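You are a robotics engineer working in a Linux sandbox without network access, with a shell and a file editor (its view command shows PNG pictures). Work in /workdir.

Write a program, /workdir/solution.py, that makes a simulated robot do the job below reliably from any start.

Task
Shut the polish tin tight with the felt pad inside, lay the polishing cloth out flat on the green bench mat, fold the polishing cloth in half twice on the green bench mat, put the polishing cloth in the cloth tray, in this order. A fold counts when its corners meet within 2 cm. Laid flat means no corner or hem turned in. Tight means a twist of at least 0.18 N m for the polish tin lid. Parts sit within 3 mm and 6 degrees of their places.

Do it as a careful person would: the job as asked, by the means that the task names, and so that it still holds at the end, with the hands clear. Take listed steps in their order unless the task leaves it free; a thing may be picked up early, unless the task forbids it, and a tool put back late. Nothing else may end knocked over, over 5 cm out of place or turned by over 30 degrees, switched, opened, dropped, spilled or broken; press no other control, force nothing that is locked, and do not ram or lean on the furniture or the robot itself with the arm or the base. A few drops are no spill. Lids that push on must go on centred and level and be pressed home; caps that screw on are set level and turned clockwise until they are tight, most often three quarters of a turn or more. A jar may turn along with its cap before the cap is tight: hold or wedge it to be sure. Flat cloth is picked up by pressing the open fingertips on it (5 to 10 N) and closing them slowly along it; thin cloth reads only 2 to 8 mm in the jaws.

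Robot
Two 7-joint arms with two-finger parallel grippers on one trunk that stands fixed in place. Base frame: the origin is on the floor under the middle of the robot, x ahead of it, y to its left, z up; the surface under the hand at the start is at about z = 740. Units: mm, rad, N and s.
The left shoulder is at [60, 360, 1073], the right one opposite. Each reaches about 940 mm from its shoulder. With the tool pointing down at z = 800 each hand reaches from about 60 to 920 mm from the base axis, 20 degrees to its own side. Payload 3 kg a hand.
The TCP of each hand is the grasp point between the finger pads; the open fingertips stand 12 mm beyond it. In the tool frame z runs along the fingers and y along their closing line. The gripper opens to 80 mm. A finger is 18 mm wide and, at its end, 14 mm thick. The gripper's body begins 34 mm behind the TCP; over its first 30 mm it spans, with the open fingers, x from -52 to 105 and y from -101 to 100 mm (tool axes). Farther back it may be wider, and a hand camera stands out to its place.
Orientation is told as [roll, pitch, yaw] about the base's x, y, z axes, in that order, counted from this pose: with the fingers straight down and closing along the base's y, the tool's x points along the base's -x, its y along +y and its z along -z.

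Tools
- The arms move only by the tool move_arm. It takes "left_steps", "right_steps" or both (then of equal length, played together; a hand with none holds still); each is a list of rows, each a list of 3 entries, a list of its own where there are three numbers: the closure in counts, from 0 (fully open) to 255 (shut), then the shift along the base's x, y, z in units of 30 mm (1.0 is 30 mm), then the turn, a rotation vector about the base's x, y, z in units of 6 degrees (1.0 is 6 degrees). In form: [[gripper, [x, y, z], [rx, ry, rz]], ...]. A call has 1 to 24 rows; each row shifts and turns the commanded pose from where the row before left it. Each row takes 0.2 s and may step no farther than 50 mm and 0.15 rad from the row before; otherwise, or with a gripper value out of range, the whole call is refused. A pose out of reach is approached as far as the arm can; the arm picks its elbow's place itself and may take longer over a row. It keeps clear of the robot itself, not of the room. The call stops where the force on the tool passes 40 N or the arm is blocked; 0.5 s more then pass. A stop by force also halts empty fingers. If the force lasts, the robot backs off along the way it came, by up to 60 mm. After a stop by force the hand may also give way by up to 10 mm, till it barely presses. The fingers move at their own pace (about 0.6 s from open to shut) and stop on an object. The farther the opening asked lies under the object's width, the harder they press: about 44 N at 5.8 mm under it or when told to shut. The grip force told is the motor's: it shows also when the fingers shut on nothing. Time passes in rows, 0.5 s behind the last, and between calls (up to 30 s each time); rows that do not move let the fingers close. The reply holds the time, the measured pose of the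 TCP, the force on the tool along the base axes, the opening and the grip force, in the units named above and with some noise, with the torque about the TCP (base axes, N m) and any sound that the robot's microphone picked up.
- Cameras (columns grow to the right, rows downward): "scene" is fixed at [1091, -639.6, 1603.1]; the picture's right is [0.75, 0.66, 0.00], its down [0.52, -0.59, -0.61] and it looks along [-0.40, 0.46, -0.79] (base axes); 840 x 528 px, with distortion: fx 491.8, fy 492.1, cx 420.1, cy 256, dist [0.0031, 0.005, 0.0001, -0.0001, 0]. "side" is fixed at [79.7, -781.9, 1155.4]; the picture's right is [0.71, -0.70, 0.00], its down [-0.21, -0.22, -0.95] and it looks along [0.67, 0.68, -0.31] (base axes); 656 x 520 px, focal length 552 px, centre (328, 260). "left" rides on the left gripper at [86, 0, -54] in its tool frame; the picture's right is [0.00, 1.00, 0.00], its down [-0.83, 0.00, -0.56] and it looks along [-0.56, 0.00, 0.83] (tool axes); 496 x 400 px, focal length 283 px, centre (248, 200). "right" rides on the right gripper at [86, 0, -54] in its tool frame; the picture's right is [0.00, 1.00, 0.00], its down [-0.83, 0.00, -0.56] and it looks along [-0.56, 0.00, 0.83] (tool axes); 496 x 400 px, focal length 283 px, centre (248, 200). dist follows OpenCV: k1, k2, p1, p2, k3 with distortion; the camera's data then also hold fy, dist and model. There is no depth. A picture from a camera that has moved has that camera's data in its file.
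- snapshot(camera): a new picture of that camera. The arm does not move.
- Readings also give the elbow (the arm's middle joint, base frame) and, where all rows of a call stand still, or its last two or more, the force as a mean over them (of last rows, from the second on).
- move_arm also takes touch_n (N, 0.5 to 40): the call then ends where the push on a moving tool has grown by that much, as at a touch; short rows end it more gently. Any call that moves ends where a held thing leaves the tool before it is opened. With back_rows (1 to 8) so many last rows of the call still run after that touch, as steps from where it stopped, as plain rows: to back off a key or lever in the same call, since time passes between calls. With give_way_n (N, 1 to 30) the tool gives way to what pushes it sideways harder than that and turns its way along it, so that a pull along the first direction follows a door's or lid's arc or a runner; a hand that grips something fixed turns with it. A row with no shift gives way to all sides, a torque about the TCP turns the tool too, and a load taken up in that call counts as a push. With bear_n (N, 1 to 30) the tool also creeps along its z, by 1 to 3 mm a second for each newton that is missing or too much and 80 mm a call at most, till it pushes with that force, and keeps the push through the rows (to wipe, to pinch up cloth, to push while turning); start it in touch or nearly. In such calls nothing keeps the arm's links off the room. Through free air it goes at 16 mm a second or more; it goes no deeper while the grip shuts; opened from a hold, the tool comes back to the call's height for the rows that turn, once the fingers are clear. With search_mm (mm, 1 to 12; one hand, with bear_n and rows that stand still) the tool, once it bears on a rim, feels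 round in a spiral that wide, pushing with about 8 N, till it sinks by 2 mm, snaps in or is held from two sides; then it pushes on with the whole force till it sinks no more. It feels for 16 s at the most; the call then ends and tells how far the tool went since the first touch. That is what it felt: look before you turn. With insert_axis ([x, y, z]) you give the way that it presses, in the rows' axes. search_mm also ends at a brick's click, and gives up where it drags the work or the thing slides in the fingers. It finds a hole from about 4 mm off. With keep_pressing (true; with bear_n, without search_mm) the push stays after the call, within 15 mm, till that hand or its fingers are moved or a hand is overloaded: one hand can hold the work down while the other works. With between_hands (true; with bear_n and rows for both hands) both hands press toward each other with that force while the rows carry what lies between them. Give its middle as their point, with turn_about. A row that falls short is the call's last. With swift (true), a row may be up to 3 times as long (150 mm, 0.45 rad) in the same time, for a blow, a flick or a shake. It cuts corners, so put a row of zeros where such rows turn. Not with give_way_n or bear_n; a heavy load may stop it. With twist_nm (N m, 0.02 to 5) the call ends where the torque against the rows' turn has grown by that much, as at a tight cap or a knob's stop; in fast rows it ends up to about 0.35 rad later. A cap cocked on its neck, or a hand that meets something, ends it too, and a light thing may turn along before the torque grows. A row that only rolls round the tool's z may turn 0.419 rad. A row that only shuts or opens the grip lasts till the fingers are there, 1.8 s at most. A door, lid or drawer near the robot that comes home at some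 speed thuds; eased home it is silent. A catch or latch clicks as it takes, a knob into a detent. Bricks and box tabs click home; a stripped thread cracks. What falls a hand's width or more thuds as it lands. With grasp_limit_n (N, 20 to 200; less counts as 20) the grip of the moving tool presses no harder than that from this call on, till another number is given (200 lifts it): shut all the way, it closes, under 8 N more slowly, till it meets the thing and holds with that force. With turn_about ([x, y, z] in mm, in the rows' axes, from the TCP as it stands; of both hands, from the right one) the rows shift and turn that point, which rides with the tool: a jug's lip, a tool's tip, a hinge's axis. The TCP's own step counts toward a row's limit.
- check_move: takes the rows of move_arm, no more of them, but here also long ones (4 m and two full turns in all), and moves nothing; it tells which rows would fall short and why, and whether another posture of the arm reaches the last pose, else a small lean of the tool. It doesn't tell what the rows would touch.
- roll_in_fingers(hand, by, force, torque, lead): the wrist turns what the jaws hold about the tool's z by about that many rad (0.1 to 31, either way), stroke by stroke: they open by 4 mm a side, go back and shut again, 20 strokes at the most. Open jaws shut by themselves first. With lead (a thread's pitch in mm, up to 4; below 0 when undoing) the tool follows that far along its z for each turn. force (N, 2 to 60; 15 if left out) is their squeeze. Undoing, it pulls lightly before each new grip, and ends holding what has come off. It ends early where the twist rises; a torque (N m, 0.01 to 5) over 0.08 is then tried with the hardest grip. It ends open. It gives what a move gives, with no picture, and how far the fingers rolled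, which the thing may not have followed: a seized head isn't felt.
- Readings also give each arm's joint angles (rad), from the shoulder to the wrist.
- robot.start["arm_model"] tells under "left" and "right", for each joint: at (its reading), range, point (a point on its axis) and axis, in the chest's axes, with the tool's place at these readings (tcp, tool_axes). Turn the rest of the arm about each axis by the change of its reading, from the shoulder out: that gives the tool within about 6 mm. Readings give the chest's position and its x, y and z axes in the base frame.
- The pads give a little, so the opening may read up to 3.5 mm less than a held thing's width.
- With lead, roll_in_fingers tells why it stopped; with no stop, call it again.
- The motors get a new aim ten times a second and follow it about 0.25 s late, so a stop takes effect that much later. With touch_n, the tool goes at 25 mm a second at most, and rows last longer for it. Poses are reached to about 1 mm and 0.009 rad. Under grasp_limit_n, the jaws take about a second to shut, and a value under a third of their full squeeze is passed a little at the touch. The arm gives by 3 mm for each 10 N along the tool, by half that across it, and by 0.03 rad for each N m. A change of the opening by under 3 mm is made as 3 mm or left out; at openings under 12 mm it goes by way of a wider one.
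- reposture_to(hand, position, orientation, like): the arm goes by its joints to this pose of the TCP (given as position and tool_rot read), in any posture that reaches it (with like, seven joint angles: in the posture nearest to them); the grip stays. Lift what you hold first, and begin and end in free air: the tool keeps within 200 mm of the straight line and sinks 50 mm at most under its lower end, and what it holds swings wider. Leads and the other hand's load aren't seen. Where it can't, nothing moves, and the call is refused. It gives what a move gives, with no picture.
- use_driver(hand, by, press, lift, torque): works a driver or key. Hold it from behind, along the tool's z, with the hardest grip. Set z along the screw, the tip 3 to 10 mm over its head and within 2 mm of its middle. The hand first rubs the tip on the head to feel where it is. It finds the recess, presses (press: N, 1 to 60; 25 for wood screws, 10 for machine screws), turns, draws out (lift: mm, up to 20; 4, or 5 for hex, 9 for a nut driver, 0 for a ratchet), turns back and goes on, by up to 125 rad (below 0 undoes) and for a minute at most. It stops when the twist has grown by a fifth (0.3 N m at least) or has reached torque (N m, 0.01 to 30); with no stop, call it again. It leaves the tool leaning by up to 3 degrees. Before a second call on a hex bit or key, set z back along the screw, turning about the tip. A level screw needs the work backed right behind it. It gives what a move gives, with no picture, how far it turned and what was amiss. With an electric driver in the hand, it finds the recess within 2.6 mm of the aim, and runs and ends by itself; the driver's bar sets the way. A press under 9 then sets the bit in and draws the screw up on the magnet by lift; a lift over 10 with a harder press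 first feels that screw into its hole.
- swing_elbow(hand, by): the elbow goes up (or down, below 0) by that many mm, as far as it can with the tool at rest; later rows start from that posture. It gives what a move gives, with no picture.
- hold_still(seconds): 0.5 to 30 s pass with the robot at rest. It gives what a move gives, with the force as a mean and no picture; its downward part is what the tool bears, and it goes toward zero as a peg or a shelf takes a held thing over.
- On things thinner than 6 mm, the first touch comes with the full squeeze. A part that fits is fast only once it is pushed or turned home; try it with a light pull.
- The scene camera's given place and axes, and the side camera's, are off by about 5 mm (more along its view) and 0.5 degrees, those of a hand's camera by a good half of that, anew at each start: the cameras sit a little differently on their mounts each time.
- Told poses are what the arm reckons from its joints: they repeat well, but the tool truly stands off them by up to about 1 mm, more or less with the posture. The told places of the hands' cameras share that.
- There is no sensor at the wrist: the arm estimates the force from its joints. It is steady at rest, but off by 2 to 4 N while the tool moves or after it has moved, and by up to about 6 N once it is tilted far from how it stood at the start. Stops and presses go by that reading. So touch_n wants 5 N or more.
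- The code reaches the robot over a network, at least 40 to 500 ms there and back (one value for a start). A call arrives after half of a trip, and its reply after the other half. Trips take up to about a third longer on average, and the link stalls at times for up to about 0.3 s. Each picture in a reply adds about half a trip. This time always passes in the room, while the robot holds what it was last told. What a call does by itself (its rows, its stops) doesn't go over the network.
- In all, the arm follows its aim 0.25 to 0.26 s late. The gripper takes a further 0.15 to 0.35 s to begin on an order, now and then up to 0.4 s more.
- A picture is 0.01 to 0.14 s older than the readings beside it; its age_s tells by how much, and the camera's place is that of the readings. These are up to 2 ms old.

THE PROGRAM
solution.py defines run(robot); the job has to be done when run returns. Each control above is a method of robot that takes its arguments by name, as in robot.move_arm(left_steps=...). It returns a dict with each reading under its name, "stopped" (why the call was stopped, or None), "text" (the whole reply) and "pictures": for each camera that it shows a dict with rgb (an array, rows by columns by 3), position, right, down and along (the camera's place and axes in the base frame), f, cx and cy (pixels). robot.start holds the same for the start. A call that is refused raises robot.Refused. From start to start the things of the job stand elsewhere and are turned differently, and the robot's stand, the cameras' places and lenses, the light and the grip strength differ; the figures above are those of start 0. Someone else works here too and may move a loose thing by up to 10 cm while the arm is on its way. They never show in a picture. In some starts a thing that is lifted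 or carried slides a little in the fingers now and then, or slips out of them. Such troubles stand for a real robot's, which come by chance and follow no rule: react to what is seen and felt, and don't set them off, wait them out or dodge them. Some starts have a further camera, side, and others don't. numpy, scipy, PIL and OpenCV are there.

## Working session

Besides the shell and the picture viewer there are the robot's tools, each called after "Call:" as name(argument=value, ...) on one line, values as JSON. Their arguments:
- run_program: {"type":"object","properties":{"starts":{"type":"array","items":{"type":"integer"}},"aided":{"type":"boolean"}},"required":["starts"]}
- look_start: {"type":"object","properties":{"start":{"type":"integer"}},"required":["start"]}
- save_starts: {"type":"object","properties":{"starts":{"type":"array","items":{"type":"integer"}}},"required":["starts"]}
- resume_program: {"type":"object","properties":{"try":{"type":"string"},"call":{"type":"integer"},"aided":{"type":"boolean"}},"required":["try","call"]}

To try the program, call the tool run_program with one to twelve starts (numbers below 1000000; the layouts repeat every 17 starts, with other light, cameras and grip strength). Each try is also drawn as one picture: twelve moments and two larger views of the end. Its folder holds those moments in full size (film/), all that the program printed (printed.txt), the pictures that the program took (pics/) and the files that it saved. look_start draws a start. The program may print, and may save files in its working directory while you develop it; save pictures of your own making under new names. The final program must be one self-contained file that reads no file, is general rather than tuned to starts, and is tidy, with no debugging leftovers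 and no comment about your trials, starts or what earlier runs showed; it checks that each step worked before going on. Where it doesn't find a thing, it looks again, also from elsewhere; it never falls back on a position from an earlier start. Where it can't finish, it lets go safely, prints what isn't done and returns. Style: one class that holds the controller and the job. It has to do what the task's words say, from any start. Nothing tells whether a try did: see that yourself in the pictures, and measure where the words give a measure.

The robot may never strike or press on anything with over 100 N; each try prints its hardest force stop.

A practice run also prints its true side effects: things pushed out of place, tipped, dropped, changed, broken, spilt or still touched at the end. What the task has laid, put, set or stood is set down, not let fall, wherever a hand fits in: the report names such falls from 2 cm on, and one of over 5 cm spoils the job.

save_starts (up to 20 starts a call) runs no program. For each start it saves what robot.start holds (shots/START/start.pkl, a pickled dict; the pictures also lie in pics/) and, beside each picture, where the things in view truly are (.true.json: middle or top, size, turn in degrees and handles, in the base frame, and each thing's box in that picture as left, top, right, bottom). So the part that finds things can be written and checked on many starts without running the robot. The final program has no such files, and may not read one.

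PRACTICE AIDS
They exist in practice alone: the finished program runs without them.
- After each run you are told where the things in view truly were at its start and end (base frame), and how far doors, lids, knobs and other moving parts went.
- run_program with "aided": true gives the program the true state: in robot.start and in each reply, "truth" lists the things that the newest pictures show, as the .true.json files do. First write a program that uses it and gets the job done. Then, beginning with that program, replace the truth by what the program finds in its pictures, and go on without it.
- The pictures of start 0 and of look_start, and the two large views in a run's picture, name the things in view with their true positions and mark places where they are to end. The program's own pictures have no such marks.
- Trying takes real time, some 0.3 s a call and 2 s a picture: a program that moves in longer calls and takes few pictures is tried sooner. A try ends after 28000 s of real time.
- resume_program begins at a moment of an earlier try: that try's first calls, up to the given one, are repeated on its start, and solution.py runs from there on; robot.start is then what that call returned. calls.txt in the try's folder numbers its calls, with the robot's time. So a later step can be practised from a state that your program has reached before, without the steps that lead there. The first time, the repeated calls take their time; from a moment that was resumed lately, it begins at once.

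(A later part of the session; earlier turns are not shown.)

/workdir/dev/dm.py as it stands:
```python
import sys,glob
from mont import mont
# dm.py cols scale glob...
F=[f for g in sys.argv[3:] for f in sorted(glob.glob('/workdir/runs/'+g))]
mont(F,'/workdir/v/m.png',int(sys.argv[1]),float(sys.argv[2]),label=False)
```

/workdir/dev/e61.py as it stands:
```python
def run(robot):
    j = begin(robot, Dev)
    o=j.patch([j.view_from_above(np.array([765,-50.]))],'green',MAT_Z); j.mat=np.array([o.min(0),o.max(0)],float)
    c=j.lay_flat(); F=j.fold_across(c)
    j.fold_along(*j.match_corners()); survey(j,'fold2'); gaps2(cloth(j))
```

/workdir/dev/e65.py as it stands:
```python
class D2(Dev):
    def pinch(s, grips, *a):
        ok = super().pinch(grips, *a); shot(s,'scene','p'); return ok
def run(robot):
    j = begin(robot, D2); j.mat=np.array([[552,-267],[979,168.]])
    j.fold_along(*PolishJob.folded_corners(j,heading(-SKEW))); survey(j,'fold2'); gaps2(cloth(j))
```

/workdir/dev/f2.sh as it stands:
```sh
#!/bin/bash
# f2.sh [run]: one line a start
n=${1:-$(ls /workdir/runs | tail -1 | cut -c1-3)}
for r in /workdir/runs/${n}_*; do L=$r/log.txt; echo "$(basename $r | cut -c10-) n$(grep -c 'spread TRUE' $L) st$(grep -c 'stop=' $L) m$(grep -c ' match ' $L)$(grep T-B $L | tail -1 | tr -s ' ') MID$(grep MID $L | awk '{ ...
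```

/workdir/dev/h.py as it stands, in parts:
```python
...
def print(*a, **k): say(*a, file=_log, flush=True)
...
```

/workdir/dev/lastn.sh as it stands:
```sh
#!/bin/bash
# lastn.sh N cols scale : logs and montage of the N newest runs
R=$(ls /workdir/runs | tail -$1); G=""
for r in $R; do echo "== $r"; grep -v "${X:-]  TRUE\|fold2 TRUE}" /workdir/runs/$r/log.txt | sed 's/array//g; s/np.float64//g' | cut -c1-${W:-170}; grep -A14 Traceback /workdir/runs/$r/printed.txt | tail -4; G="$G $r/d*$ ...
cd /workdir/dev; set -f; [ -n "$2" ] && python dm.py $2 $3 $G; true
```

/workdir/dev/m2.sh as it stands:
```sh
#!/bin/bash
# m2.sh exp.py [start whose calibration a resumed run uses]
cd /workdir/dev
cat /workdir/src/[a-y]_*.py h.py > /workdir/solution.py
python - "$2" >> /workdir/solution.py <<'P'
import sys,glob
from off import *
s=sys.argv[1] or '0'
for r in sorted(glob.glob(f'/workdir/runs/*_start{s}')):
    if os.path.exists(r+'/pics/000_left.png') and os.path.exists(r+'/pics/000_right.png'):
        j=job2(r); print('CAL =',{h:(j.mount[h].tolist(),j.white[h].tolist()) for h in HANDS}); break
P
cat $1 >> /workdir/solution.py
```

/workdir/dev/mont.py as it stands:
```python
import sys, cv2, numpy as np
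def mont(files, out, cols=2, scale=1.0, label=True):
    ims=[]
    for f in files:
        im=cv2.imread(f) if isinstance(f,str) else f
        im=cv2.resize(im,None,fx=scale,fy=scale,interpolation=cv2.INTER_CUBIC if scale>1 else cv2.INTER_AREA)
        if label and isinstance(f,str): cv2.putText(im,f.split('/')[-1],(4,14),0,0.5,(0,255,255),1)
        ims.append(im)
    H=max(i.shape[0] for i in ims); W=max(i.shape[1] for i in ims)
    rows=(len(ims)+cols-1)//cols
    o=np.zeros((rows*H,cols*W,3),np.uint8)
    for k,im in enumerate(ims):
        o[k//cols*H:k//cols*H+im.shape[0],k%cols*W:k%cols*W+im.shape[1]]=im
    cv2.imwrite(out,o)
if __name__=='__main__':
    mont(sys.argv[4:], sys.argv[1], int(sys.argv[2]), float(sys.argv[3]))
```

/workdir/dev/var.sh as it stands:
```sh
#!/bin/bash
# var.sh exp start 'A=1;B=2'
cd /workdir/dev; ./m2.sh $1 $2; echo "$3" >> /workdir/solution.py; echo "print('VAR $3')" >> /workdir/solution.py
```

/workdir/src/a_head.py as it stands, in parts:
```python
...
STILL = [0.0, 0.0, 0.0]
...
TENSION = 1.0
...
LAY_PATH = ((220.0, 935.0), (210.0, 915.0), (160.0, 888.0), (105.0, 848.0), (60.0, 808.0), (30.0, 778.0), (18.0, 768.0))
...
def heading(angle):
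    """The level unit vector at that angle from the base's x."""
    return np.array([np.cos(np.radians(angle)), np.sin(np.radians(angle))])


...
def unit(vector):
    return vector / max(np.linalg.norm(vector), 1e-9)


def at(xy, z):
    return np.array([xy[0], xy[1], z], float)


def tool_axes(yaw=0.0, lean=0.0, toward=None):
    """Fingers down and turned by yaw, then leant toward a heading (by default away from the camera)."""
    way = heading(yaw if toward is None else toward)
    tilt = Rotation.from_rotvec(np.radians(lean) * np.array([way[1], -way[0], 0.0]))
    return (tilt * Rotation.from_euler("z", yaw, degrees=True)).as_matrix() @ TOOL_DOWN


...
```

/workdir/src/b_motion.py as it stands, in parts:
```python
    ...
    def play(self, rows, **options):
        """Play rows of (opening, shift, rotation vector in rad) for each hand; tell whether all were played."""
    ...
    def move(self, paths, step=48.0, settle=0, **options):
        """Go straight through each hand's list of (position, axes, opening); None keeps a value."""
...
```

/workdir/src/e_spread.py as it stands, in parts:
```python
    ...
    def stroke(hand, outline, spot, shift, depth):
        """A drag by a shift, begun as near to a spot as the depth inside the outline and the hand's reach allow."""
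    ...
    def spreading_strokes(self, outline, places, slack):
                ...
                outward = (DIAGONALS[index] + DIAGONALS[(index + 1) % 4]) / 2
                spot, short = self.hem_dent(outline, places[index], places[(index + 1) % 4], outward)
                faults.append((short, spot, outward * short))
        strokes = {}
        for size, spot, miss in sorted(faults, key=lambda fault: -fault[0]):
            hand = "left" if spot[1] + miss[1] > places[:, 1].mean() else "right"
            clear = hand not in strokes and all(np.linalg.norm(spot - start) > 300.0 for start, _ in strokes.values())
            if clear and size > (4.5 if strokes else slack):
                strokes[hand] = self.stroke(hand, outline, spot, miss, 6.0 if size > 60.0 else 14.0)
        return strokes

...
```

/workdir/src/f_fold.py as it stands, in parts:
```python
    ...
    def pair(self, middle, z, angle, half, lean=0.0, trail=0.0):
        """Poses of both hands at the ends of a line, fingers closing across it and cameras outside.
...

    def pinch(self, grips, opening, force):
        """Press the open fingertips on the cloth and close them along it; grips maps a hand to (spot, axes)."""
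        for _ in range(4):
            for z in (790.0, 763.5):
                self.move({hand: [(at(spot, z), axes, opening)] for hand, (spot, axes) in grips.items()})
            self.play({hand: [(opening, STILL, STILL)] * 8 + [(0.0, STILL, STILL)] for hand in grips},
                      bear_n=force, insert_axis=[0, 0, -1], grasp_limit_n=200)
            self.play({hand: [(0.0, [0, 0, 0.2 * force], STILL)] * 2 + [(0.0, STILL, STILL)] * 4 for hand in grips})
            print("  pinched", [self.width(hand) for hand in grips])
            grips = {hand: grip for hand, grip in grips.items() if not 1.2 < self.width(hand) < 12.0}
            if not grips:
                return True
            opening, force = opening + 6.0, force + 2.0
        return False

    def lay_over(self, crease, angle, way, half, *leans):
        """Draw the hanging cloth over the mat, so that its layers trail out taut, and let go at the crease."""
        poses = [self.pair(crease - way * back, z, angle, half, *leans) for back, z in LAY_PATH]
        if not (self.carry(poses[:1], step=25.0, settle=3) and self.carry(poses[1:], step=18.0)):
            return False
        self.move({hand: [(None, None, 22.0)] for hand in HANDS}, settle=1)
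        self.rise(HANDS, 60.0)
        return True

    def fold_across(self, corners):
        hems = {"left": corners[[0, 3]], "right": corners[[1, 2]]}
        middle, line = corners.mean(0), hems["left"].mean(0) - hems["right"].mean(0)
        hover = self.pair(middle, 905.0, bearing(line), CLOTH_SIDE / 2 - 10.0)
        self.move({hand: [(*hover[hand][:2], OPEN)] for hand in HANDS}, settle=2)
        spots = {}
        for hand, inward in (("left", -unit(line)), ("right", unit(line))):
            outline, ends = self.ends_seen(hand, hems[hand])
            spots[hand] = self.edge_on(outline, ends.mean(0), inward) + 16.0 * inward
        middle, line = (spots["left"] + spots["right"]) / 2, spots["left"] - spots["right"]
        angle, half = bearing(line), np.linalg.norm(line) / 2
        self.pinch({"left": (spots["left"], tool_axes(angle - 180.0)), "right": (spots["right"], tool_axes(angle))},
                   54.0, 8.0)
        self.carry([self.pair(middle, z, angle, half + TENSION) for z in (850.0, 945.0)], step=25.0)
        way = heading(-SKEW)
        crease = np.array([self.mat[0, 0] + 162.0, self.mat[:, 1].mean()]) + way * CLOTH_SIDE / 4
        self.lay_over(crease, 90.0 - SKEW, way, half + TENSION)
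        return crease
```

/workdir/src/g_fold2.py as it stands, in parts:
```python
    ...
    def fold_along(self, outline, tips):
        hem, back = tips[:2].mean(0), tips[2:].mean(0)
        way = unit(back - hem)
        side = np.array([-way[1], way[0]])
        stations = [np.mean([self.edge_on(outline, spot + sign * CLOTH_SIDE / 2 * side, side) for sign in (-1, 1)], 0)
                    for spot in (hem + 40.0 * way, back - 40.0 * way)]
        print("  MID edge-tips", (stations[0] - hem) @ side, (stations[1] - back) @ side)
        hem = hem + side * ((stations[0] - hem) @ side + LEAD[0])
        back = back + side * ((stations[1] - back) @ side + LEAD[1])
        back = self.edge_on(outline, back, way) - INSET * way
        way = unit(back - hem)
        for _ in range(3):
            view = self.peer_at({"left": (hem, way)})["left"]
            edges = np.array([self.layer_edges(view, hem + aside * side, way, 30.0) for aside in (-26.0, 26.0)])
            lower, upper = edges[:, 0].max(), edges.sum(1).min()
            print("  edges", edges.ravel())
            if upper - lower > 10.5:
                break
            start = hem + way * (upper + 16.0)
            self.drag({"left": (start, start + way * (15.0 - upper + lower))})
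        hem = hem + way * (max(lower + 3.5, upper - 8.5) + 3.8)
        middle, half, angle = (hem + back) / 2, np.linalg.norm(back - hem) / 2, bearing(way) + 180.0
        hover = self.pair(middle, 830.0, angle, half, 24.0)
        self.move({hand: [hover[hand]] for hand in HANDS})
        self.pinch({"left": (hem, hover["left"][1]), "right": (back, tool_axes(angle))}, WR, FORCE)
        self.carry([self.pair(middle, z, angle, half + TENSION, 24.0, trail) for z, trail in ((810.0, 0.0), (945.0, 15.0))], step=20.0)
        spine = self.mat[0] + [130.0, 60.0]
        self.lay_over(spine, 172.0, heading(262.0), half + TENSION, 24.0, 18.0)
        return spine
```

Call:
run_program(starts=[25,26,27,28,29,30], aided=true)

```text
start 25: the program ran to its end; ended at 195 s after 96 calls; force stops 0; side effects: none; picture: runs/088_start25/film.png
truly, at the start (base frame, mm): polish tin middle [643.0, 227.0, 760.0], turned -96.0 degrees; felt pad middle [763.0, 354.0, 746.0], turned -60.0 degrees; polish tin lid middle [762.0, 238.0, 746.0], turned -73.0 degrees; polishing cloth middle [765.0, -29.0, 759.0], its own corners [[660.0, 30.0, 745.0], [696.0, -147.0, 745.0], [853.0, -96.0, 745.0], [822.0, 88.0, 745.0]], 33% lying open; green bench mat top [765.0, -50.0, 744.0], turned -90.0 degrees; cloth tray top [765.0, -415.0, 744.0], turned -90.0 degrees; cloth tray middle [765.0, -415.0, 755.0], turned -90.0 degrees
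truly, at the end (base frame, mm): polish tin middle [643.0, 227.0, 760.0], turned -96.0 degrees; felt pad middle [763.0, 354.0, 746.0], turned -60.0 degrees; polish tin lid middle [762.0, 238.0, 746.0], turned -73.0 degrees; polishing cloth middle [701.0, -122.0, 749.0], its own corners [[622.0, -25.0, 748.0], [637.0, -36.0, 745.0], [642.0, -36.0, 746.0], [635.0, -27.0, 746.0]], 27% lying open; green bench mat top [765.0, -50.0, 744.0], turned -90.0 degrees; cloth tray top [765.0, -415.0, 744.0], turned -90.0 degrees

start 26: the program ran to its end; ended at 161 s after 81 calls; force stops 0; side effects: none; picture: runs/088_start26/film.png
truly, at the start (base frame, mm): polish tin middle [662.0, 237.0, 760.0], turned -115.0 degrees; felt pad middle [740.0, 241.0, 746.0], turned -95.0 degrees; polish tin lid middle [840.0, 257.0, 746.0], turned -87.0 degrees; polishing cloth middle [765.0, -29.0, 759.0], its own corners [[660.0, 30.0, 745.0], [696.0, -147.0, 745.0], [853.0, -96.0, 745.0], [822.0, 88.0, 745.0]], 33% lying open; green bench mat top [765.0, -50.0, 744.0], turned -90.0 degrees; cloth tray top [765.0, -415.0, 744.0], turned -90.0 degrees; cloth tray middle [765.0, -415.0, 755.0], turned -90.0 degrees
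truly, at the end (base frame, mm): polish tin middle [662.0, 237.0, 760.0], turned -115.0 degrees; felt pad middle [740.0, 241.0, 746.0], turned -95.0 degrees; polish tin lid middle [840.0, 257.0, 746.0], turned -87.0 degrees; polishing cloth middle [701.0, -122.0, 749.0], its own corners [[622.0, -28.0, 749.0], [634.0, -38.0, 746.0], [640.0, -36.0, 746.0], [636.0, -29.0, 748.0]], 27% lying open; green bench mat top [765.0, -50.0, 744.0], turned -90.0 degrees; cloth tray top [765.0, -415.0, 744.0], turned -90.0 degrees

start 27: the program ran to its end; ended at 314 s after 163 calls; force stops 1, the hardest at 40 N; side effects: none; picture: runs/088_start27/film.png
truly, at the start (base frame, mm): polish tin middle [641.0, 261.0, 760.0], turned -126.0 degrees; felt pad middle [688.0, 371.0, 746.0], turned -117.0 degrees; polish tin lid middle [797.0, 219.0, 746.0], turned -83.0 degrees; polishing cloth middle [765.0, -29.0, 759.0], its own corners [[660.0, 30.0, 745.0], [696.0, -147.0, 745.0], [853.0, -96.0, 745.0], [822.0, 88.0, 745.0]], 33% lying open; green bench mat top [765.0, -50.0, 744.0], turned -90.0 degrees; cloth tray top [765.0, -415.0, 744.0], turned -90.0 degrees
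truly, at the end (base frame, mm): polish tin middle [641.0, 261.0, 760.0], turned -126.0 degrees; felt pad middle [688.0, 371.0, 746.0], turned -117.0 degrees; polish tin lid middle [797.0, 219.0, 746.0], turned -83.0 degrees; polishing cloth middle [698.0, -123.0, 749.0], its own corners [[618.0, -29.0, 747.0], [634.0, -39.0, 745.0], [637.0, -37.0, 746.0], [627.0, -29.0, 746.0]], 27% lying open; green bench mat top [765.0, -50.0, 744.0], turned -90.0 degrees; cloth tray top [765.0, -415.0, 744.0], turned -90.0 degrees

start 28: the program ran to its end; ended at 278 s after 146 calls; force stops 0; side effects: none; picture: runs/088_start28/film.png
truly, at the start (base frame, mm): polish tin middle [745.0, 230.0, 760.0], turned -119.0 degrees; felt pad middle [833.0, 360.0, 746.0], turned -63.0 degrees; polish tin lid middle [849.0, 232.0, 746.0], turned -77.0 degrees; polishing cloth middle [765.0, -29.0, 759.0], its own corners [[660.0, 30.0, 745.0], [696.0, -147.0, 745.0], [853.0, -96.0, 745.0], [822.0, 88.0, 745.0]], 33% lying open; green bench mat top [765.0, -50.0, 744.0], turned -90.0 degrees; cloth tray top [765.0, -415.0, 744.0], turned -90.0 degrees; cloth tray middle [765.0, -415.0, 755.0], turned -90.0 degrees
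truly, at the end (base frame, mm): polish tin middle [745.0, 230.0, 760.0], turned -119.0 degrees; felt pad middle [833.0, 360.0, 746.0], turned -63.0 degrees; polish tin lid middle [849.0, 232.0, 746.0], turned -77.0 degrees; polishing cloth middle [699.0, -120.0, 749.0], its own corners [[621.0, -30.0, 749.0], [631.0, -34.0, 745.0], [635.0, -33.0, 746.0], [631.0, -28.0, 747.0]], 27% lying open; green bench mat top [765.0, -50.0, 744.0], turned -90.0 degrees; cloth tray top [765.0, -415.0, 744.0], turned -90.0 degrees

start 29: the program ran to its end; ended at 235 s after 111 calls; force stops 0; side effects: none; picture: runs/088_start29/film.png
truly, at the start (base frame, mm): polish tin middle [654.0, 242.0, 760.0], turned -108.0 degrees; felt pad middle [735.0, 303.0, 746.0], turned -108.0 degrees; polish tin lid middle [850.0, 252.0, 746.0], turned -105.0 degrees; polishing cloth middle [765.0, -29.0, 759.0], its own corners [[660.0, 30.0, 745.0], [696.0, -147.0, 745.0], [853.0, -96.0, 745.0], [822.0, 88.0, 745.0]], 33% lying open; green bench mat top [765.0, -50.0, 744.0], turned -90.0 degrees; cloth tray top [765.0, -415.0, 744.0], turned -90.0 degrees; cloth tray middle [765.0, -415.0, 755.0], turned -90.0 degrees
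truly, at the end (base frame, mm): polish tin middle [654.0, 242.0, 760.0], turned -108.0 degrees; felt pad middle [735.0, 303.0, 746.0], turned -108.0 degrees; polish tin lid middle [850.0, 252.0, 746.0], turned -105.0 degrees; polishing cloth middle [700.0, -123.0, 749.0], its own corners [[625.0, -28.0, 751.0], [634.0, -37.0, 746.0], [637.0, -35.0, 746.0], [634.0, -29.0, 749.0]], 27% lying open; green bench mat top [765.0, -50.0, 744.0], turned -90.0 degrees; cloth tray top [765.0, -415.0, 744.0], turned -90.0 degrees

start 30: the program ran to its end; ended at 219 s after 106 calls; force stops 1, the hardest at 40 N; side effects: none; picture: runs/088_start30/film.png
truly, at the start (base frame, mm): polish tin middle [729.0, 239.0, 760.0], turned -95.0 degrees; felt pad middle [846.0, 340.0, 746.0], turned -59.0 degrees; polish tin lid middle [824.0, 233.0, 746.0], turned -81.0 degrees; polishing cloth middle [765.0, -29.0, 759.0], its own corners [[660.0, 30.0, 745.0], [696.0, -147.0, 745.0], [853.0, -97.0, 745.0], [822.0, 87.0, 745.0]], 33% lying open; green bench mat top [765.0, -50.0, 744.0], turned -90.0 degrees; cloth tray top [765.0, -415.0, 744.0], turned -90.0 degrees
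truly, at the end (base frame, mm): polish tin middle [729.0, 239.0, 760.0], turned -95.0 degrees; felt pad middle [846.0, 340.0, 746.0], turned -59.0 degrees; polish tin lid middle [824.0, 233.0, 746.0], turned -81.0 degrees; polishing cloth middle [697.0, -121.0, 752.0], its own corners [[633.0, -29.0, 750.0], [621.0, -38.0, 745.0], [619.0, -28.0, 747.0], [642.0, -29.0, 748.0]], 27% lying open; green bench mat top [765.0, -50.0, 744.0], turned -90.0 degrees; cloth tray top [765.0, -415.0, 744.0], turned -90.0 degrees
```

```bash
cd /workdir/dev; ./f2.sh; python dm.py 6 0.46 "088_*/d*fold2.png"
```

```text
25 n10 st0 m2 T-B [-4.7 1.6] [-3.2 0. ] MID-2.1,-5.0 p2 w 6.4 7.6 A(-13,4) B(4,-5) C(9,-4) D(0,4) max 22.9|
26 n7 st0 m2 T-B [-9.2 -0.9] [-3.2 -3.1] MID-1.4,-3.2 p2 w 6.4 7.5 A(-12,3) B(2,-5) C(7,-2) D(2,4) max 19.9|
27 n21 st2 m3 T-B [-4.4 0.7] [-2.9 -0.9] MID0.4,-3.2 p3 w 6.5 8.0 A(-12,3) B(6,-5) C(8,-2) D(-3,4) max 20.6|
28 n20 st0 m2 T-B [-8.9 -1.8] [-3.8 -4.4] MID-0.3,-3.4 p2 w 3.5 2.2 A(-9,0) B(2,-3) C(6,-1) D(1,3) max 14.6|
29 n13 st0 m2 T-B [-5.4 -2.8] [-1.9 -3.8] MID-0.8,-5.4 p2 w 3.9 2.2 A(-8,3) B(2,-4) C(5,-2) D(1,3) max 14.8|
30 n12 st2 m2 T-B [-7.6 -2.5] [-2.2 -2.8] MID-0.5,-2.6 p2 w 4.6 1.6 A(4,3) B(-7,-8) C(-10,2) D(13,4) max 23.0|
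```

View /workdir/v/m.png

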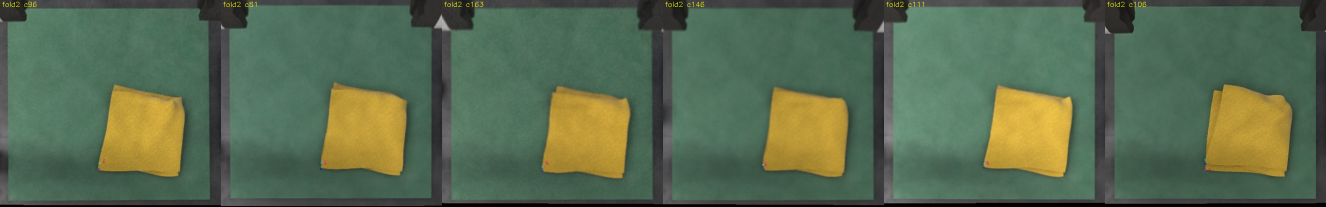

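```bash
cd /workdir/runs; grep -h 'stop=\|pinched\|HANG' 088_start30/log.txt 088_start27/log.txt | cut -c1-230; grep -h 'T-B' 088_start*/log.txt | tr -d '\n' | tr -s ' '; echo; grep -h 'spread TRUE\|cover' 088_start28/log.txt | sed 's/array//g; s/seen-true \[[^]]*\]//; s/spread TRUE//; s/open.*//' | paste - - | tr -s ' ' | cut -c1-200
```

```text
  [52] stop=None ('l', [893.6, 116.9, 760.4], [-7.0, 0.8, 8.7], 0.0) ('r', [591.6, -65.8, 758.4], [4.2, 2.1, 5.3], 0.0) left hand OOR: row 8 (row 8: the arm is stretched; short by 1.0 mm and 0.0 rad)
  pinched [2.5, 3.0]
  [74] HANG A(-29,-11,z37) B(309,-7,z33) C(320,5,z35) D(-20,1,z37)
  [97] stop=stopped in row 9 (left hand): the force on the tool passed i ('l', [643.5, -19.9, 760.8], [1.3, -1.4, 1.3], 4.6) ('r', [790.0, -65.9, 759.0], [-0.3, 1.7, 3.0], 2.9) stops so far: 1, the hardest at 40 N
  pinched [4.6, 1.6]
  [100] HANG A(16,7,z34) B(-14,-25,z38) C(-14,-22,z32) D(13,-9,z32)
  [67] stop=stopped in row 8 (left hand): the force on the tool passed i ('l', [583.8, 122.7, 758.2], [-0.7, -1.4, 3.8], 0.0) ('r', [584.9, -186.1, 757.8], [0.5, -1.6, 0.2], 0.0) stops so far: 1, the hardest at 40 N
  [82] stop=None ('l', [894.1, 115.2, 760.7], [-2.3, 2.7, 5.8], 0.0) ('r', [802.8, -180.9, 758.2], [-1.0, -1.8, 4.0], 0.0) left hand OOR: row 4 (row 4: the arm is stretched; short by 0.0 mm and 0.0 rad) | stops so far: 1, the hard
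  pinched [2.7, 0.0]
  pinched [1.7]
  [123] HANG A(-24,-19,z36) B(310,-0,z59) C(311,10,z18) D(-24,13,z37)
  pinched [6.5, 8.0]
  [157] HANG A(3,15,z31) B(8,-6,z32) C(16,1,z26) D(8,7,z27)
 T-B [-4.3 13.3] [-4.4 10.2] T-B [-4.7 1.6] [-3.2 0. ] T-B [-5. 12.1] [-5.3 9.8] T-B [-9.2 -0.9] [-3.2 -3.1] T-B [-6.3 3.2] [24. 0.4] T-B [-6.6 4.2] [-1.9 5.7] T-B [-4.4 0.7] [-2.9 -0.9] T-B [-5.6 14. ] [-5. 8.9] T-B [-8.9 -1.8] [-3.8 -4.4] T-B [-5.3 9.8] [-2.5 7.6] T-B [-5.4 -2.8] [-1.9 -3.8] T-B [-3.7 11.4] [-4. 9.2] T-B [-7.6 -2.5] [-2.2 -2.8]
 [4 t=5.4] (660,30,1) (696,-147,1) (853,-96,1) (822,88,1) 	 cover 0.312 {'l': ([817., 78., 0., 71.]), 'r': ([ 726., -146., 0., -103.])}
 [11 t=18.6] (660,30,1) (691,-251,1) (853,-96,1) (824,155,1) 	 cover 0.494 {'l': ([666. , 26. , -87.1, 107.5])}
 [18 t=32.5] (579,135,1) (640,-202,1) (854,-96,1) (824,155,1) 	 cover 0.619 {'r': ([ 849. , -90. , 58.8, -108. ]), 'l': ([593. , 123. , -5.1, 4.5])}
 [25 t=47.9] (578,137,1) (638,-200,1) (909,-193,1) (854,134,1) 	 cover 0.704 {'r': ([ 642. , -194. , -66.5, -0.1]), 'l': ([830. , 112. , 59.6, 1.1])}
 [30 t=59.4] (579,139,1) (587,-199,1) (901,-195,1) (910,129,1) 	 cover 0.857 {'r': ([ 813., -151., 0., -37.]), 'l': ([592. , 126. , -5.2, -0.6])}
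 [35 t=68.8] (577,138,1) (588,-199,1) (892,-201,1) (910,128,1) 	 cover 0.861 {'r': ([ 802., -157., 0., -31.]), 'l': ([890. , 115. , 0.2, 6.4])}
 [40 t=77.7] (577,138,1) (590,-200,1) (893,-202,1) (910,127,1) 	 cover 0.866 {'r': ([ 802., -162., 0., -26.]), 'l': ([890. , 115. , 0.2, 7.4])}
 [45 t=87.9] (578,138,1) (590,-200,1) (895,-203,1) (911,126,1) 	 cover 0.868 {'r': ([ 806., -163., 0., -25.]), 'l': ([888. , 114. , 3.4, 6.2])}
 [50 t=97.9] (578,139,1) (590,-200,1) (896,-202,1) (913,125,1) 	 cover 0.872 {'r': ([ 870.3, -164.3, -33.7, 33.7])}
 [55 t=106.7] (578,139,1) (590,-200,1) (871,-181,4) (913,125,1) 	 cover 0.842 {'r': ([ 862. , -162. , 39.5, -22.1])}
 [60 t=116.3] (578,139,1) (590,-200,1) (907,-200,1) (913,125,1) 	 cover 0.879 {'r': ([ 828., -162., 0., -26.]), 'l': ([889. , 112. , 1.4, 7.2])}
 [65 t=126.1] (585,138,1) (591,-200,1) (902,-208,1) (915,124,1) 	 cover 0.884 {'l': ([610., -9., -25., 0.]), 'r': ([ 893. , -192. , 14.9, 6. ])}
 [70 t=136.3] (575,140,1) (591,-201,1) (913,-205,1) (911,121,1) 	 cover 0.914 {'l': ([825., 99., 0., 22.]), 'r': ([ 601. , -186. , -18.5, 0.9])}
 [75 t=146.1] (575,140,1) (574,-199,1) (909,-206,3) (913,124,1) 	 cover 0.958 {'l': ([846., 108., 0., 13.]), 'r': ([ 900. , -195. , 2.6, 3.9])}
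 [80 t=155.4] (575,140,1) (575,-199,1) (911,-206,1) (912,126,1) 	 cover 0.959 {'l': ([813., 110., 0., 11.])}
 [85 t=164.3] (574,140,1) (575,-199,1) (911,-206,1) (912,126,1) 	 cover 0.960 {'l': ([826., 111., 0., 10.])}
 [90 t=173.1] (574,140,1) (575,-199,1) (911,-206,1) (912,126,1) 	 cover 0.961 {'l': ([827., 111., 0., 10.])}
 [95 t=182.6] (574,140,1) (575,-199,1) (911,-206,1) (912,126,1) 	 cover 0.961 {'l': ([595., 32., -10., 0.])}
 [100 t=191.2] (570,141,1) (575,-199,1) (910,-206,1) (909,126,1) 	 cover 0.960 {'l': ([822., 109., 0., 12.]), 'r': ([592., -83., -7., 0.])}
 [105 t=199.3] (570,141,1) (574,-200,1) (910,-206,1) (909,127,1) 	 cover 0.966 {}
```

```bash
cd /workdir/dev; for r in ../runs/07[79]_start* ../runs/08[38]_start*; do echo -n "$(grep cover $r/log.txt | tail -1 | awk '{print $2}')/$(grep 'spread TRUE' $r/log.txt | tail -1 | sed 's/.*open //; s/ top /:/') "; done; echo; python dm.py 4 0.68 088_start28/d030*.png 088_start28/d045*.png 088_start28/d085*.png 088_start28/d105*.png; grep -n 'folded TRUE' ../runs/088_start30/log.txt | cut -c1-40
```

```text
0.969/1.0:760.0 0.968/1.0:761.0 0.970/0.99:761.0 0.964/0.99:762.0 0.958/0.99:763.0 0.970/1.0:758.0 0.967/1.0:762.0 0.973/0.99:761.0 0.961/0.99:761.0 0.973/1.0:751.0 0.972/1.0:761.0 0.964/0.98:761.0 0.958/0.98:761.0 0.967/1.0:761.0 0.964/1.0:761.0 0.970/1.0:760.0 0.973/1.0:754.0 0.962/1.0:762.0 0.957/0.98:761.0 0.958/0.98:761.0 0.947/0.98:760.0 0.966/1.0:760.0 0.970/0.99:760.0 0.978/1.0:750.0 
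32:  [80 t=167.7] folded TRUE (702,150,3
36:  [88 t=179.2] folded TRUE (695,138,3
```

View /workdir/v/m.png

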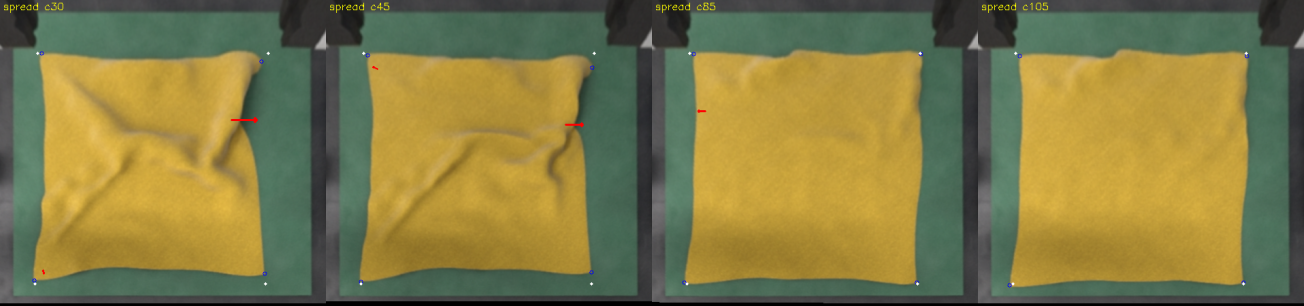

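```bash
cd /workdir; python - <<'E'
p='src/g_fold2.py'; s=open(p).read()
s=s.replace('''self.pinch({"left": (hem, hover["left"][1]), "right": (back, tool_axes(angle))}, WR, FORCE)''','''self.pinch({"left": (hem, hover["left"][1])}, 48.0, 8.0)
        self.pinch({"right": (back, tool_axes(angle))}, WR, FORCE)''')
open(p,'w').write(s)
p='src/f_fold.py'; s=open(p).read()
s=s.replace("+ 16.0 * inward\n","+ 16.0 * inward + [OFF[hand], 0.0]\n")
open(p,'w').write(s)
p='src/e_spread.py'; s=open(p).read()
s=s.replace("self.stroke(hand, outline, spot, miss, 6.0","self.stroke(hand, outline, spot, miss + 3.0 * unit(miss), 6.0")
open(p,'w').write(s)
E
cd dev; sed -i 's/ w\$(grep "pinch " \$L | tail -1/ w$(grep "pinched" $L | tail -2 | tr -d "\\n"/; s/m\$(grep -c . match . \$L)/&$(grep T-B $L | head -1 | tr -s " ")/' f2.sh; ./var.sh e61.py 0 'INSET=12.0;LEAD=(6,6);WR=48.;FORCE=15.;OFF=dict(left=-4.5,right=-1.)'
```

```text
(no output)
```

Call:
run_program(starts=[31,32,33,34,35,36], aided=true)

```text
start 31: the program ran to its end; ended at 217 s after 114 calls; force stops 0; side effects: none; picture: runs/089_start31/film.png
truly, at the start (base frame, mm): polish tin middle [645.0, 238.0, 760.0], turned -65.0 degrees; felt pad middle [679.0, 353.0, 746.0], turned -54.0 degrees; polish tin lid middle [832.0, 255.0, 746.0], turned -79.0 degrees; polishing cloth middle [765.0, -29.0, 759.0], its own corners [[660.0, 30.0, 745.0], [696.0, -147.0, 745.0], [853.0, -96.0, 745.0], [822.0, 88.0, 745.0]], 33% lying open; green bench mat top [765.0, -50.0, 744.0], turned -90.0 degrees; cloth tray top [765.0, -415.0, 744.0], turned -90.0 degrees; cloth tray middle [765.0, -415.0, 755.0], turned -90.0 degrees
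truly, at the end (base frame, mm): polish tin middle [645.0, 238.0, 760.0], turned -65.0 degrees; felt pad middle [679.0, 353.0, 746.0], turned -54.0 degrees; polish tin lid middle [832.0, 255.0, 746.0], turned -79.0 degrees; polishing cloth middle [701.0, -124.0, 752.0], its own corners [[687.0, -22.0, 749.0], [629.0, -62.0, 745.0], [614.0, -28.0, 745.0], [619.0, -49.0, 748.0]], 27% lying open; green bench mat top [765.0, -50.0, 744.0], turned -90.0 degrees; cloth tray top [765.0, -415.0, 744.0], turned -90.0 degrees

start 32: the program ran to its end; ended at 254 s after 120 calls; force stops 1, the hardest at 40 N; side effects: none; picture: runs/089_start32/film.png
truly, at the start (base frame, mm): polish tin middle [726.0, 248.0, 760.0], turned -79.0 degrees; felt pad middle [793.0, 366.0, 746.0], turned -71.0 degrees; polish tin lid middle [855.0, 244.0, 746.0], turned -110.0 degrees; polishing cloth middle [765.0, -29.0, 759.0], its own corners [[660.0, 30.0, 745.0], [696.0, -147.0, 745.0], [853.0, -96.0, 745.0], [822.0, 88.0, 745.0]], 33% lying open; green bench mat top [765.0, -50.0, 744.0], turned -90.0 degrees; cloth tray top [765.0, -415.0, 744.0], turned -90.0 degrees; cloth tray middle [765.0, -415.0, 755.0], turned -90.0 degrees
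truly, at the end (base frame, mm): polish tin middle [726.0, 248.0, 760.0], turned -79.0 degrees; felt pad middle [793.0, 366.0, 746.0], turned -71.0 degrees; polish tin lid middle [855.0, 244.0, 746.0], turned -110.0 degrees; polishing cloth middle [699.0, -120.0, 752.0], its own corners [[630.0, -23.0, 748.0], [644.0, -36.0, 745.0], [632.0, -31.0, 745.0], [623.0, -29.0, 747.0]], 26% lying open; green bench mat top [765.0, -50.0, 744.0], turned -90.0 degrees; cloth tray top [765.0, -415.0, 744.0], turned -90.0 degrees

start 33: the program ran to its end; ended at 193 s after 100 calls; force stops 1, the hardest at 40 N; side effects: none; picture: runs/089_start33/film.png
truly, at the start (base frame, mm): polish tin middle [696.0, 284.0, 760.0], turned -88.0 degrees; felt pad middle [760.0, 358.0, 746.0], turned -83.0 degrees; polish tin lid middle [804.0, 241.0, 746.0], turned -113.0 degrees; polishing cloth middle [765.0, -29.0, 759.0], its own corners [[660.0, 30.0, 745.0], [696.0, -147.0, 745.0], [853.0, -96.0, 745.0], [822.0, 88.0, 745.0]], 33% lying open; green bench mat top [765.0, -50.0, 744.0], turned -90.0 degrees; cloth tray top [765.0, -415.0, 744.0], turned -90.0 degrees; cloth tray middle [765.0, -415.0, 755.0], turned -90.0 degrees
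truly, at the end (base frame, mm): polish tin middle [696.0, 284.0, 760.0], turned -88.0 degrees; felt pad middle [760.0, 358.0, 746.0], turned -83.0 degrees; polish tin lid middle [804.0, 241.0, 746.0], turned -113.0 degrees; polishing cloth middle [695.0, -119.0, 752.0], its own corners [[656.0, -23.0, 750.0], [622.0, -30.0, 745.0], [611.0, -28.0, 747.0], [638.0, -30.0, 748.0]], 27% lying open; green bench mat top [765.0, -50.0, 744.0], turned -90.0 degrees; cloth tray top [765.0, -415.0, 744.0], turned -90.0 degrees

start 34: the program ran to its end; ended at 192 s after 100 calls; force stops 0; side effects: none; picture: runs/089_start34/film.png
truly, at the start (base frame, mm): polish tin middle [674.0, 251.0, 760.0], turned -78.0 degrees; felt pad middle [795.0, 379.0, 746.0], turned -65.0 degrees; polish tin lid middle [816.0, 240.0, 746.0], turned -101.0 degrees; polishing cloth middle [765.0, -29.0, 759.0], its own corners [[660.0, 30.0, 745.0], [696.0, -147.0, 745.0], [853.0, -96.0, 745.0], [822.0, 88.0, 745.0]], 33% lying open; green bench mat top [765.0, -50.0, 744.0], turned -90.0 degrees; cloth tray top [765.0, -415.0, 744.0], turned -90.0 degrees; cloth tray middle [765.0, -415.0, 755.0], turned -90.0 degrees
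truly, at the end (base frame, mm): polish tin middle [674.0, 251.0, 760.0], turned -78.0 degrees; felt pad middle [795.0, 379.0, 746.0], turned -65.0 degrees; polish tin lid middle [816.0, 240.0, 746.0], turned -101.0 degrees; polishing cloth middle [700.0, -122.0, 751.0], its own corners [[672.0, -19.0, 750.0], [639.0, -49.0, 745.0], [642.0, -15.0, 745.0], [612.0, -49.0, 746.0]], 29% lying open; green bench mat top [765.0, -50.0, 744.0], turned -90.0 degrees; cloth tray top [765.0, -415.0, 744.0], turned -90.0 degrees

start 35: the program ran to its end; ended at 219 s after 99 calls; force stops 0; side effects: none; picture: runs/089_start35/film.png
truly, at the start (base frame, mm): polish tin middle [687.0, 235.0, 760.0], turned -112.0 degrees; felt pad middle [807.0, 321.0, 746.0], turned -122.0 degrees; polish tin lid middle [805.0, 237.0, 746.0], turned -76.0 degrees; polishing cloth middle [765.0, -29.0, 759.0], its own corners [[660.0, 30.0, 745.0], [696.0, -147.0, 745.0], [853.0, -96.0, 745.0], [822.0, 88.0, 745.0]], 33% lying open; green bench mat top [765.0, -50.0, 744.0], turned -90.0 degrees; cloth tray top [765.0, -415.0, 744.0], turned -90.0 degrees; cloth tray middle [765.0, -415.0, 755.0], turned -90.0 degrees
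truly, at the end (base frame, mm): polish tin middle [687.0, 235.0, 760.0], turned -112.0 degrees; felt pad middle [807.0, 321.0, 746.0], turned -122.0 degrees; polish tin lid middle [805.0, 237.0, 746.0], turned -76.0 degrees; polishing cloth middle [700.0, -122.0, 752.0], its own corners [[643.0, -16.0, 747.0], [677.0, -27.0, 747.0], [618.0, -27.0, 745.0], [635.0, -34.0, 748.0]], 27% lying open; green bench mat top [765.0, -50.0, 744.0], turned -90.0 degrees; cloth tray top [765.0, -415.0, 744.0], turned -90.0 degrees

start 36: the program ran to its end; ended at 185 s after 90 calls; force stops 0; side effects: none; picture: runs/089_start36/film.png
truly, at the start (base frame, mm): polish tin middle [633.0, 241.0, 760.0], turned -107.0 degrees; felt pad middle [719.0, 248.0, 746.0], turned -114.0 degrees; polish tin lid middle [827.0, 230.0, 746.0], turned -102.0 degrees; polishing cloth middle [765.0, -29.0, 759.0], its own corners [[660.0, 30.0, 745.0], [696.0, -147.0, 745.0], [853.0, -96.0, 745.0], [822.0, 88.0, 745.0]], 33% lying open; green bench mat top [765.0, -50.0, 744.0], turned -90.0 degrees; cloth tray top [765.0, -415.0, 744.0], turned -90.0 degrees; cloth tray middle [765.0, -415.0, 755.0], turned -90.0 degrees
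truly, at the end (base frame, mm): polish tin middle [633.0, 241.0, 760.0], turned -107.0 degrees; felt pad middle [719.0, 248.0, 746.0], turned -114.0 degrees; polish tin lid middle [827.0, 230.0, 746.0], turned -102.0 degrees; polishing cloth middle [700.0, -114.0, 753.0], its own corners [[684.0, -18.0, 758.0], [628.0, -40.0, 745.0], [619.0, -12.0, 745.0], [621.0, -46.0, 749.0]], 28% lying open; green bench mat top [765.0, -50.0, 744.0], turned -90.0 degrees; cloth tray top [765.0, -415.0, 744.0], turned -90.0 degrees
```

```bash
cd /workdir/dev; ./f2.sh; python dm.py 6 0.46 "089_*/d*fold2.png"
```

```text
31 n11 st0 m1 T-B [45.5 31.6] [-4.5 30.1] T-B [45.5 31.6] [-4.5 30.1] MID5.3,7.3 p4 w 0.0 2.4 A(47,25) B(-5,-23) C(-25,9) D(-17,-11) max 73.4|
32 n14 st1 m2 T-B [-3.7 11.4] [-3.7 8.3] T-B [-3.8 -1.2] [-2.5 -1.9] MID-0.7,-5.3 p3 w 2.9 6.7 A(-3,6) B(13,-5) C(-0,-1) D(-9,-1) max 22.2|
33 n10 st1 m2 T-B [ 7.7 15.1] [-5.9 14.9] T-B [-3.2 -3.1] [-4.1 -3.4] MID-0.9,0.6 p3 w 2.6 1.8 A(23,8) B(-9,-4) C(-21,-3) D(7,-1) max 45.4|
34 n9 st0 m1 T-B [41. 32.3] [-7. 31.4] T-B [41. 32.3] [-7. 31.4] MID7.2,6.6 p3 w 2.2 7.4 A(29,18) B(-0,-16) C(-2,18) D(-27,-20) max 67.2|
35 n9 st0 m2 T-B [-3.1 12.7] [-4. 9.2] T-B [-1.9 2.5] [-4.4 0.7] MID-1.9,-5.9 p4 w 0.0 1.7 A(-2,10) B(34,4) C(-25,-5) D(-7,-9) max 59.0|
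36 n7 st0 m1 T-B [38.8 32.6] [-8.3 32. ] T-B [38.8 32.6] [-8.3 32. ] MID6.2,6.0 p3 w 2.4 1.4 A(44,17) B(-8,-12) C(-21,14) D(-14,-19) max 69.5|
```

View /workdir/v/m.png

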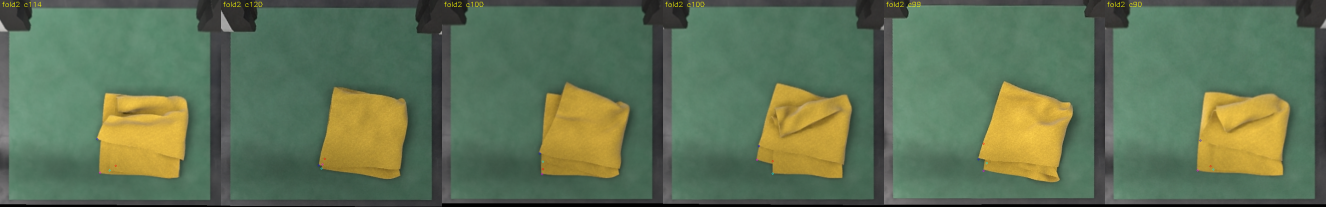

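```bash
cd /workdir; python - <<'E'
p='src/g_fold2.py'; s=open(p).read()
s=s.replace('''self.pinch({"left": (hem, hover["left"][1])}, 48.0, 8.0)
        self.pinch({"right": (back, tool_axes(angle))}, WR, FORCE)''','''self.pinch({"left": (hem, hover["left"][1]), "right": (back, tool_axes(angle))}, WR, FORCE)''')
s=s.replace("heading(262.0), half + TENSION, 24.0, 18.0)","heading(262.0), half + TENSION, SLIDE, 24.0, 18.0)")
open(p,'w').write(s)
p='src/f_fold.py'; s=open(p).read()
s=s.replace("way, half, *leans):","way, half, slide, *leans):").replace("way, half + TENSION)","way, half + TENSION, SLIDE1)")
s=s.replace("poses = [self.pair(crease - way * back, z, angle, half, *leans) for back, z in LAY_PATH]","poses = [self.pair(crease - way * back + heading(angle) * slide * min((back - 18.0) / 87.0, 1.0), z, angle, half,\n                           *leans) for back, z in LAY_PATH]")
open(p,'w').write(s)
E
cd dev; sed -i "s/; shot(s,'scene','p')//" e65.py; ./var.sh e65.py 22 'INSET=12.0;LEAD=(4,4);WR=48.;FORCE=15.;SLIDE=30.'
```

```text
(no output)
```

Call:
resume_program(try="083_start22", call=111, aided=true)

```text
start 22: the program ran to its end; ended at 250 s after 17 calls; force stops 0; side effects: none; picture: runs/090_start22/film.png
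truly, at the start (base frame, mm): polish tin middle [634.0, 258.0, 760.0], turned -80.0 degrees; felt pad middle [857.0, 350.0, 746.0], turned -60.0 degrees; polish tin lid middle [848.0, 232.0, 746.0], turned -92.0 degrees; polishing cloth middle [765.0, -29.0, 759.0], its own corners [[660.0, 30.0, 745.0], [696.0, -147.0, 745.0], [853.0, -96.0, 745.0], [822.0, 88.0, 745.0]], 33% lying open; green bench mat top [765.0, -50.0, 744.0], turned -90.0 degrees; cloth tray top [765.0, -415.0, 744.0], turned -90.0 degrees; cloth tray middle [765.0, -415.0, 755.0], turned -90.0 degrees
truly, at the end (base frame, mm): polish tin middle [634.0, 258.0, 760.0], turned -80.0 degrees; felt pad middle [857.0, 350.0, 746.0], turned -60.0 degrees; polish tin lid middle [848.0, 232.0, 746.0], turned -92.0 degrees; polishing cloth middle [693.0, -117.0, 750.0], its own corners [[620.0, -24.0, 750.0], [619.0, -32.0, 745.0], [625.0, -34.0, 747.0], [623.0, -24.0, 748.0]], 26% lying open; green bench mat top [765.0, -50.0, 744.0], turned -90.0 degrees; cloth tray top [765.0, -415.0, 744.0], turned -90.0 degrees
```

```bash
cd /workdir/dev; ./var.sh e65.py 22 'INSET=15.0;LEAD=(0,0);WR=54.;FORCE=13.;SLIDE=15.'
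```

```text
(no output)
```

Call:
resume_program(try="083_start22", call=111, aided=true)

```text
start 22: the program ran to its end; ended at 250 s after 17 calls; force stops 1, the hardest at 40 N; side effects: none; picture: runs/091_start22/film.png
truly, at the start (base frame, mm): polish tin middle [634.0, 258.0, 760.0], turned -80.0 degrees; felt pad middle [857.0, 350.0, 746.0], turned -60.0 degrees; polish tin lid middle [848.0, 232.0, 746.0], turned -92.0 degrees; polishing cloth middle [765.0, -29.0, 759.0], its own corners [[660.0, 30.0, 745.0], [696.0, -147.0, 745.0], [853.0, -96.0, 745.0], [822.0, 88.0, 745.0]], 33% lying open; green bench mat top [765.0, -50.0, 744.0], turned -90.0 degrees; cloth tray top [765.0, -415.0, 744.0], turned -90.0 degrees; cloth tray middle [765.0, -415.0, 755.0], turned -90.0 degrees
truly, at the end (base frame, mm): polish tin middle [634.0, 258.0, 760.0], turned -80.0 degrees; felt pad middle [857.0, 350.0, 746.0], turned -60.0 degrees; polish tin lid middle [848.0, 232.0, 746.0], turned -92.0 degrees; polishing cloth middle [694.0, -119.0, 749.0], its own corners [[618.0, -23.0, 748.0], [614.0, -46.0, 746.0], [627.0, -34.0, 746.0], [630.0, -26.0, 747.0]], 26% lying open; green bench mat top [765.0, -50.0, 744.0], turned -90.0 degrees; cloth tray top [765.0, -415.0, 744.0], turned -90.0 degrees
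```

```bash
cd /workdir/dev; X='TRUE\|MID\|edges\|pinch ' ./lastn.sh 2 6 0.46
```

```text
== 090_start22
VAR INSET=12.0;LEAD=(4,4);WR=48.;FORCE=15.;SLIDE=30.
  pinched [3.6, 3.4]
  [11] HANG A(5,10,z31) B(3,-18,z30) C(7,-16,z32) D(2,4,z28)
     FOLD2 A(-2,4,z6) B(-2,-4,z1) C(4,-5,z3) D(1,5,z4) max 11.6
== 091_start22
VAR INSET=15.0;LEAD=(0,0);WR=54.;FORCE=13.;SLIDE=15.
  [9] stop=stopped in row 1 (left hand): the force on the tool passed i ('l', [636.4, -26.7, 761.6], [1.3, -0.7, 1.5], 4.3) ('r', [781.0, -74.9, 758.5], [-0.3, -1.7, 3.4]
  pinched [4.3, 6.0]
  [11] HANG A(2,9,z34) B(0,-19,z40) C(10,-18,z32) D(14,4,z31)
     FOLD2 A(-5,9,z4) B(-6,-15,z2) C(5,-1,z2) D(7,7,z3) max 25.6
```

View /workdir/v/m.png

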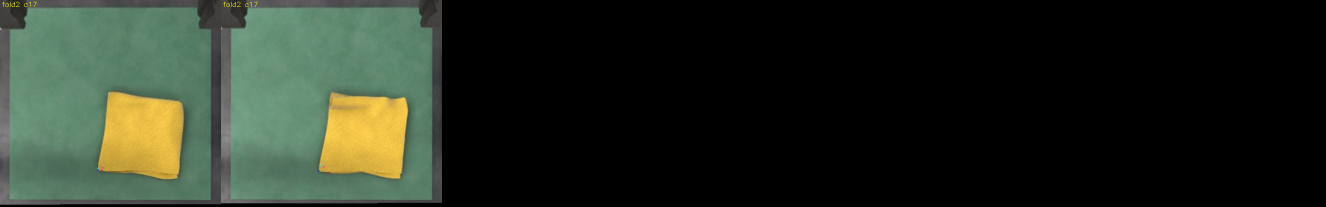

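```bash
cd /workdir; python - <<'E'
p='src/f_fold.py'; s=open(p).read()
a=s.index("    def pinch"); b=s.index("            print(\"  pinched\"")
s=s[:a]+'''    def pinch(self, grips, opening, deeper):
        """Press the open fingertips on the cloth and close them along it; grips maps a hand to (spot, axes)."""
        for _ in range(4):
            for z in (790.0, 763.5):
                self.move({hand: [(at(spot, z), axes, opening)] for hand, (spot, axes) in grips.items()})
            if deeper:
                self.play({hand: [(opening, STILL, STILL)] * 8 for hand in grips}, bear_n=8.0, insert_axis=[0, 0, -1])
                self.play({hand: [(opening, [0, 0, -deeper * (hand == "right")], STILL)] + [(opening, STILL, STILL)] * 2
                           + [(0.0, STILL, STILL)] for hand in grips}, grasp_limit_n=200)
                print("  forces", [self.reading[hand + "_force"] for hand in grips])
            else:
                self.play({hand: [(opening, STILL, STILL)] * 8 + [(0.0, STILL, STILL)] for hand in grips},
                          bear_n=8.0, insert_axis=[0, 0, -1], grasp_limit_n=200)
            self.play({hand: [(0.0, [0, 0, 1.6 + deeper / 2 * (hand == "right")], STILL)] * 2 + [(0.0, STILL, STILL)] * 4 for hand in grips})
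'''+s[b:]
s=s.replace("opening, force = opening + 6.0, force + 2.0","opening += 6.0").replace("54.0, 8.0)","W1, 0.0)")
open(p,'w').write(s)
E
cd dev; ./var.sh e61.py 0 'INSET=12.0;LEAD=(6,6);WR=48.;FORCE=2.5;OFF=dict(left=1.5,right=0.);W1=58.;SLIDE=28.;SLIDE1=35.'
```

```text
(no output)
```

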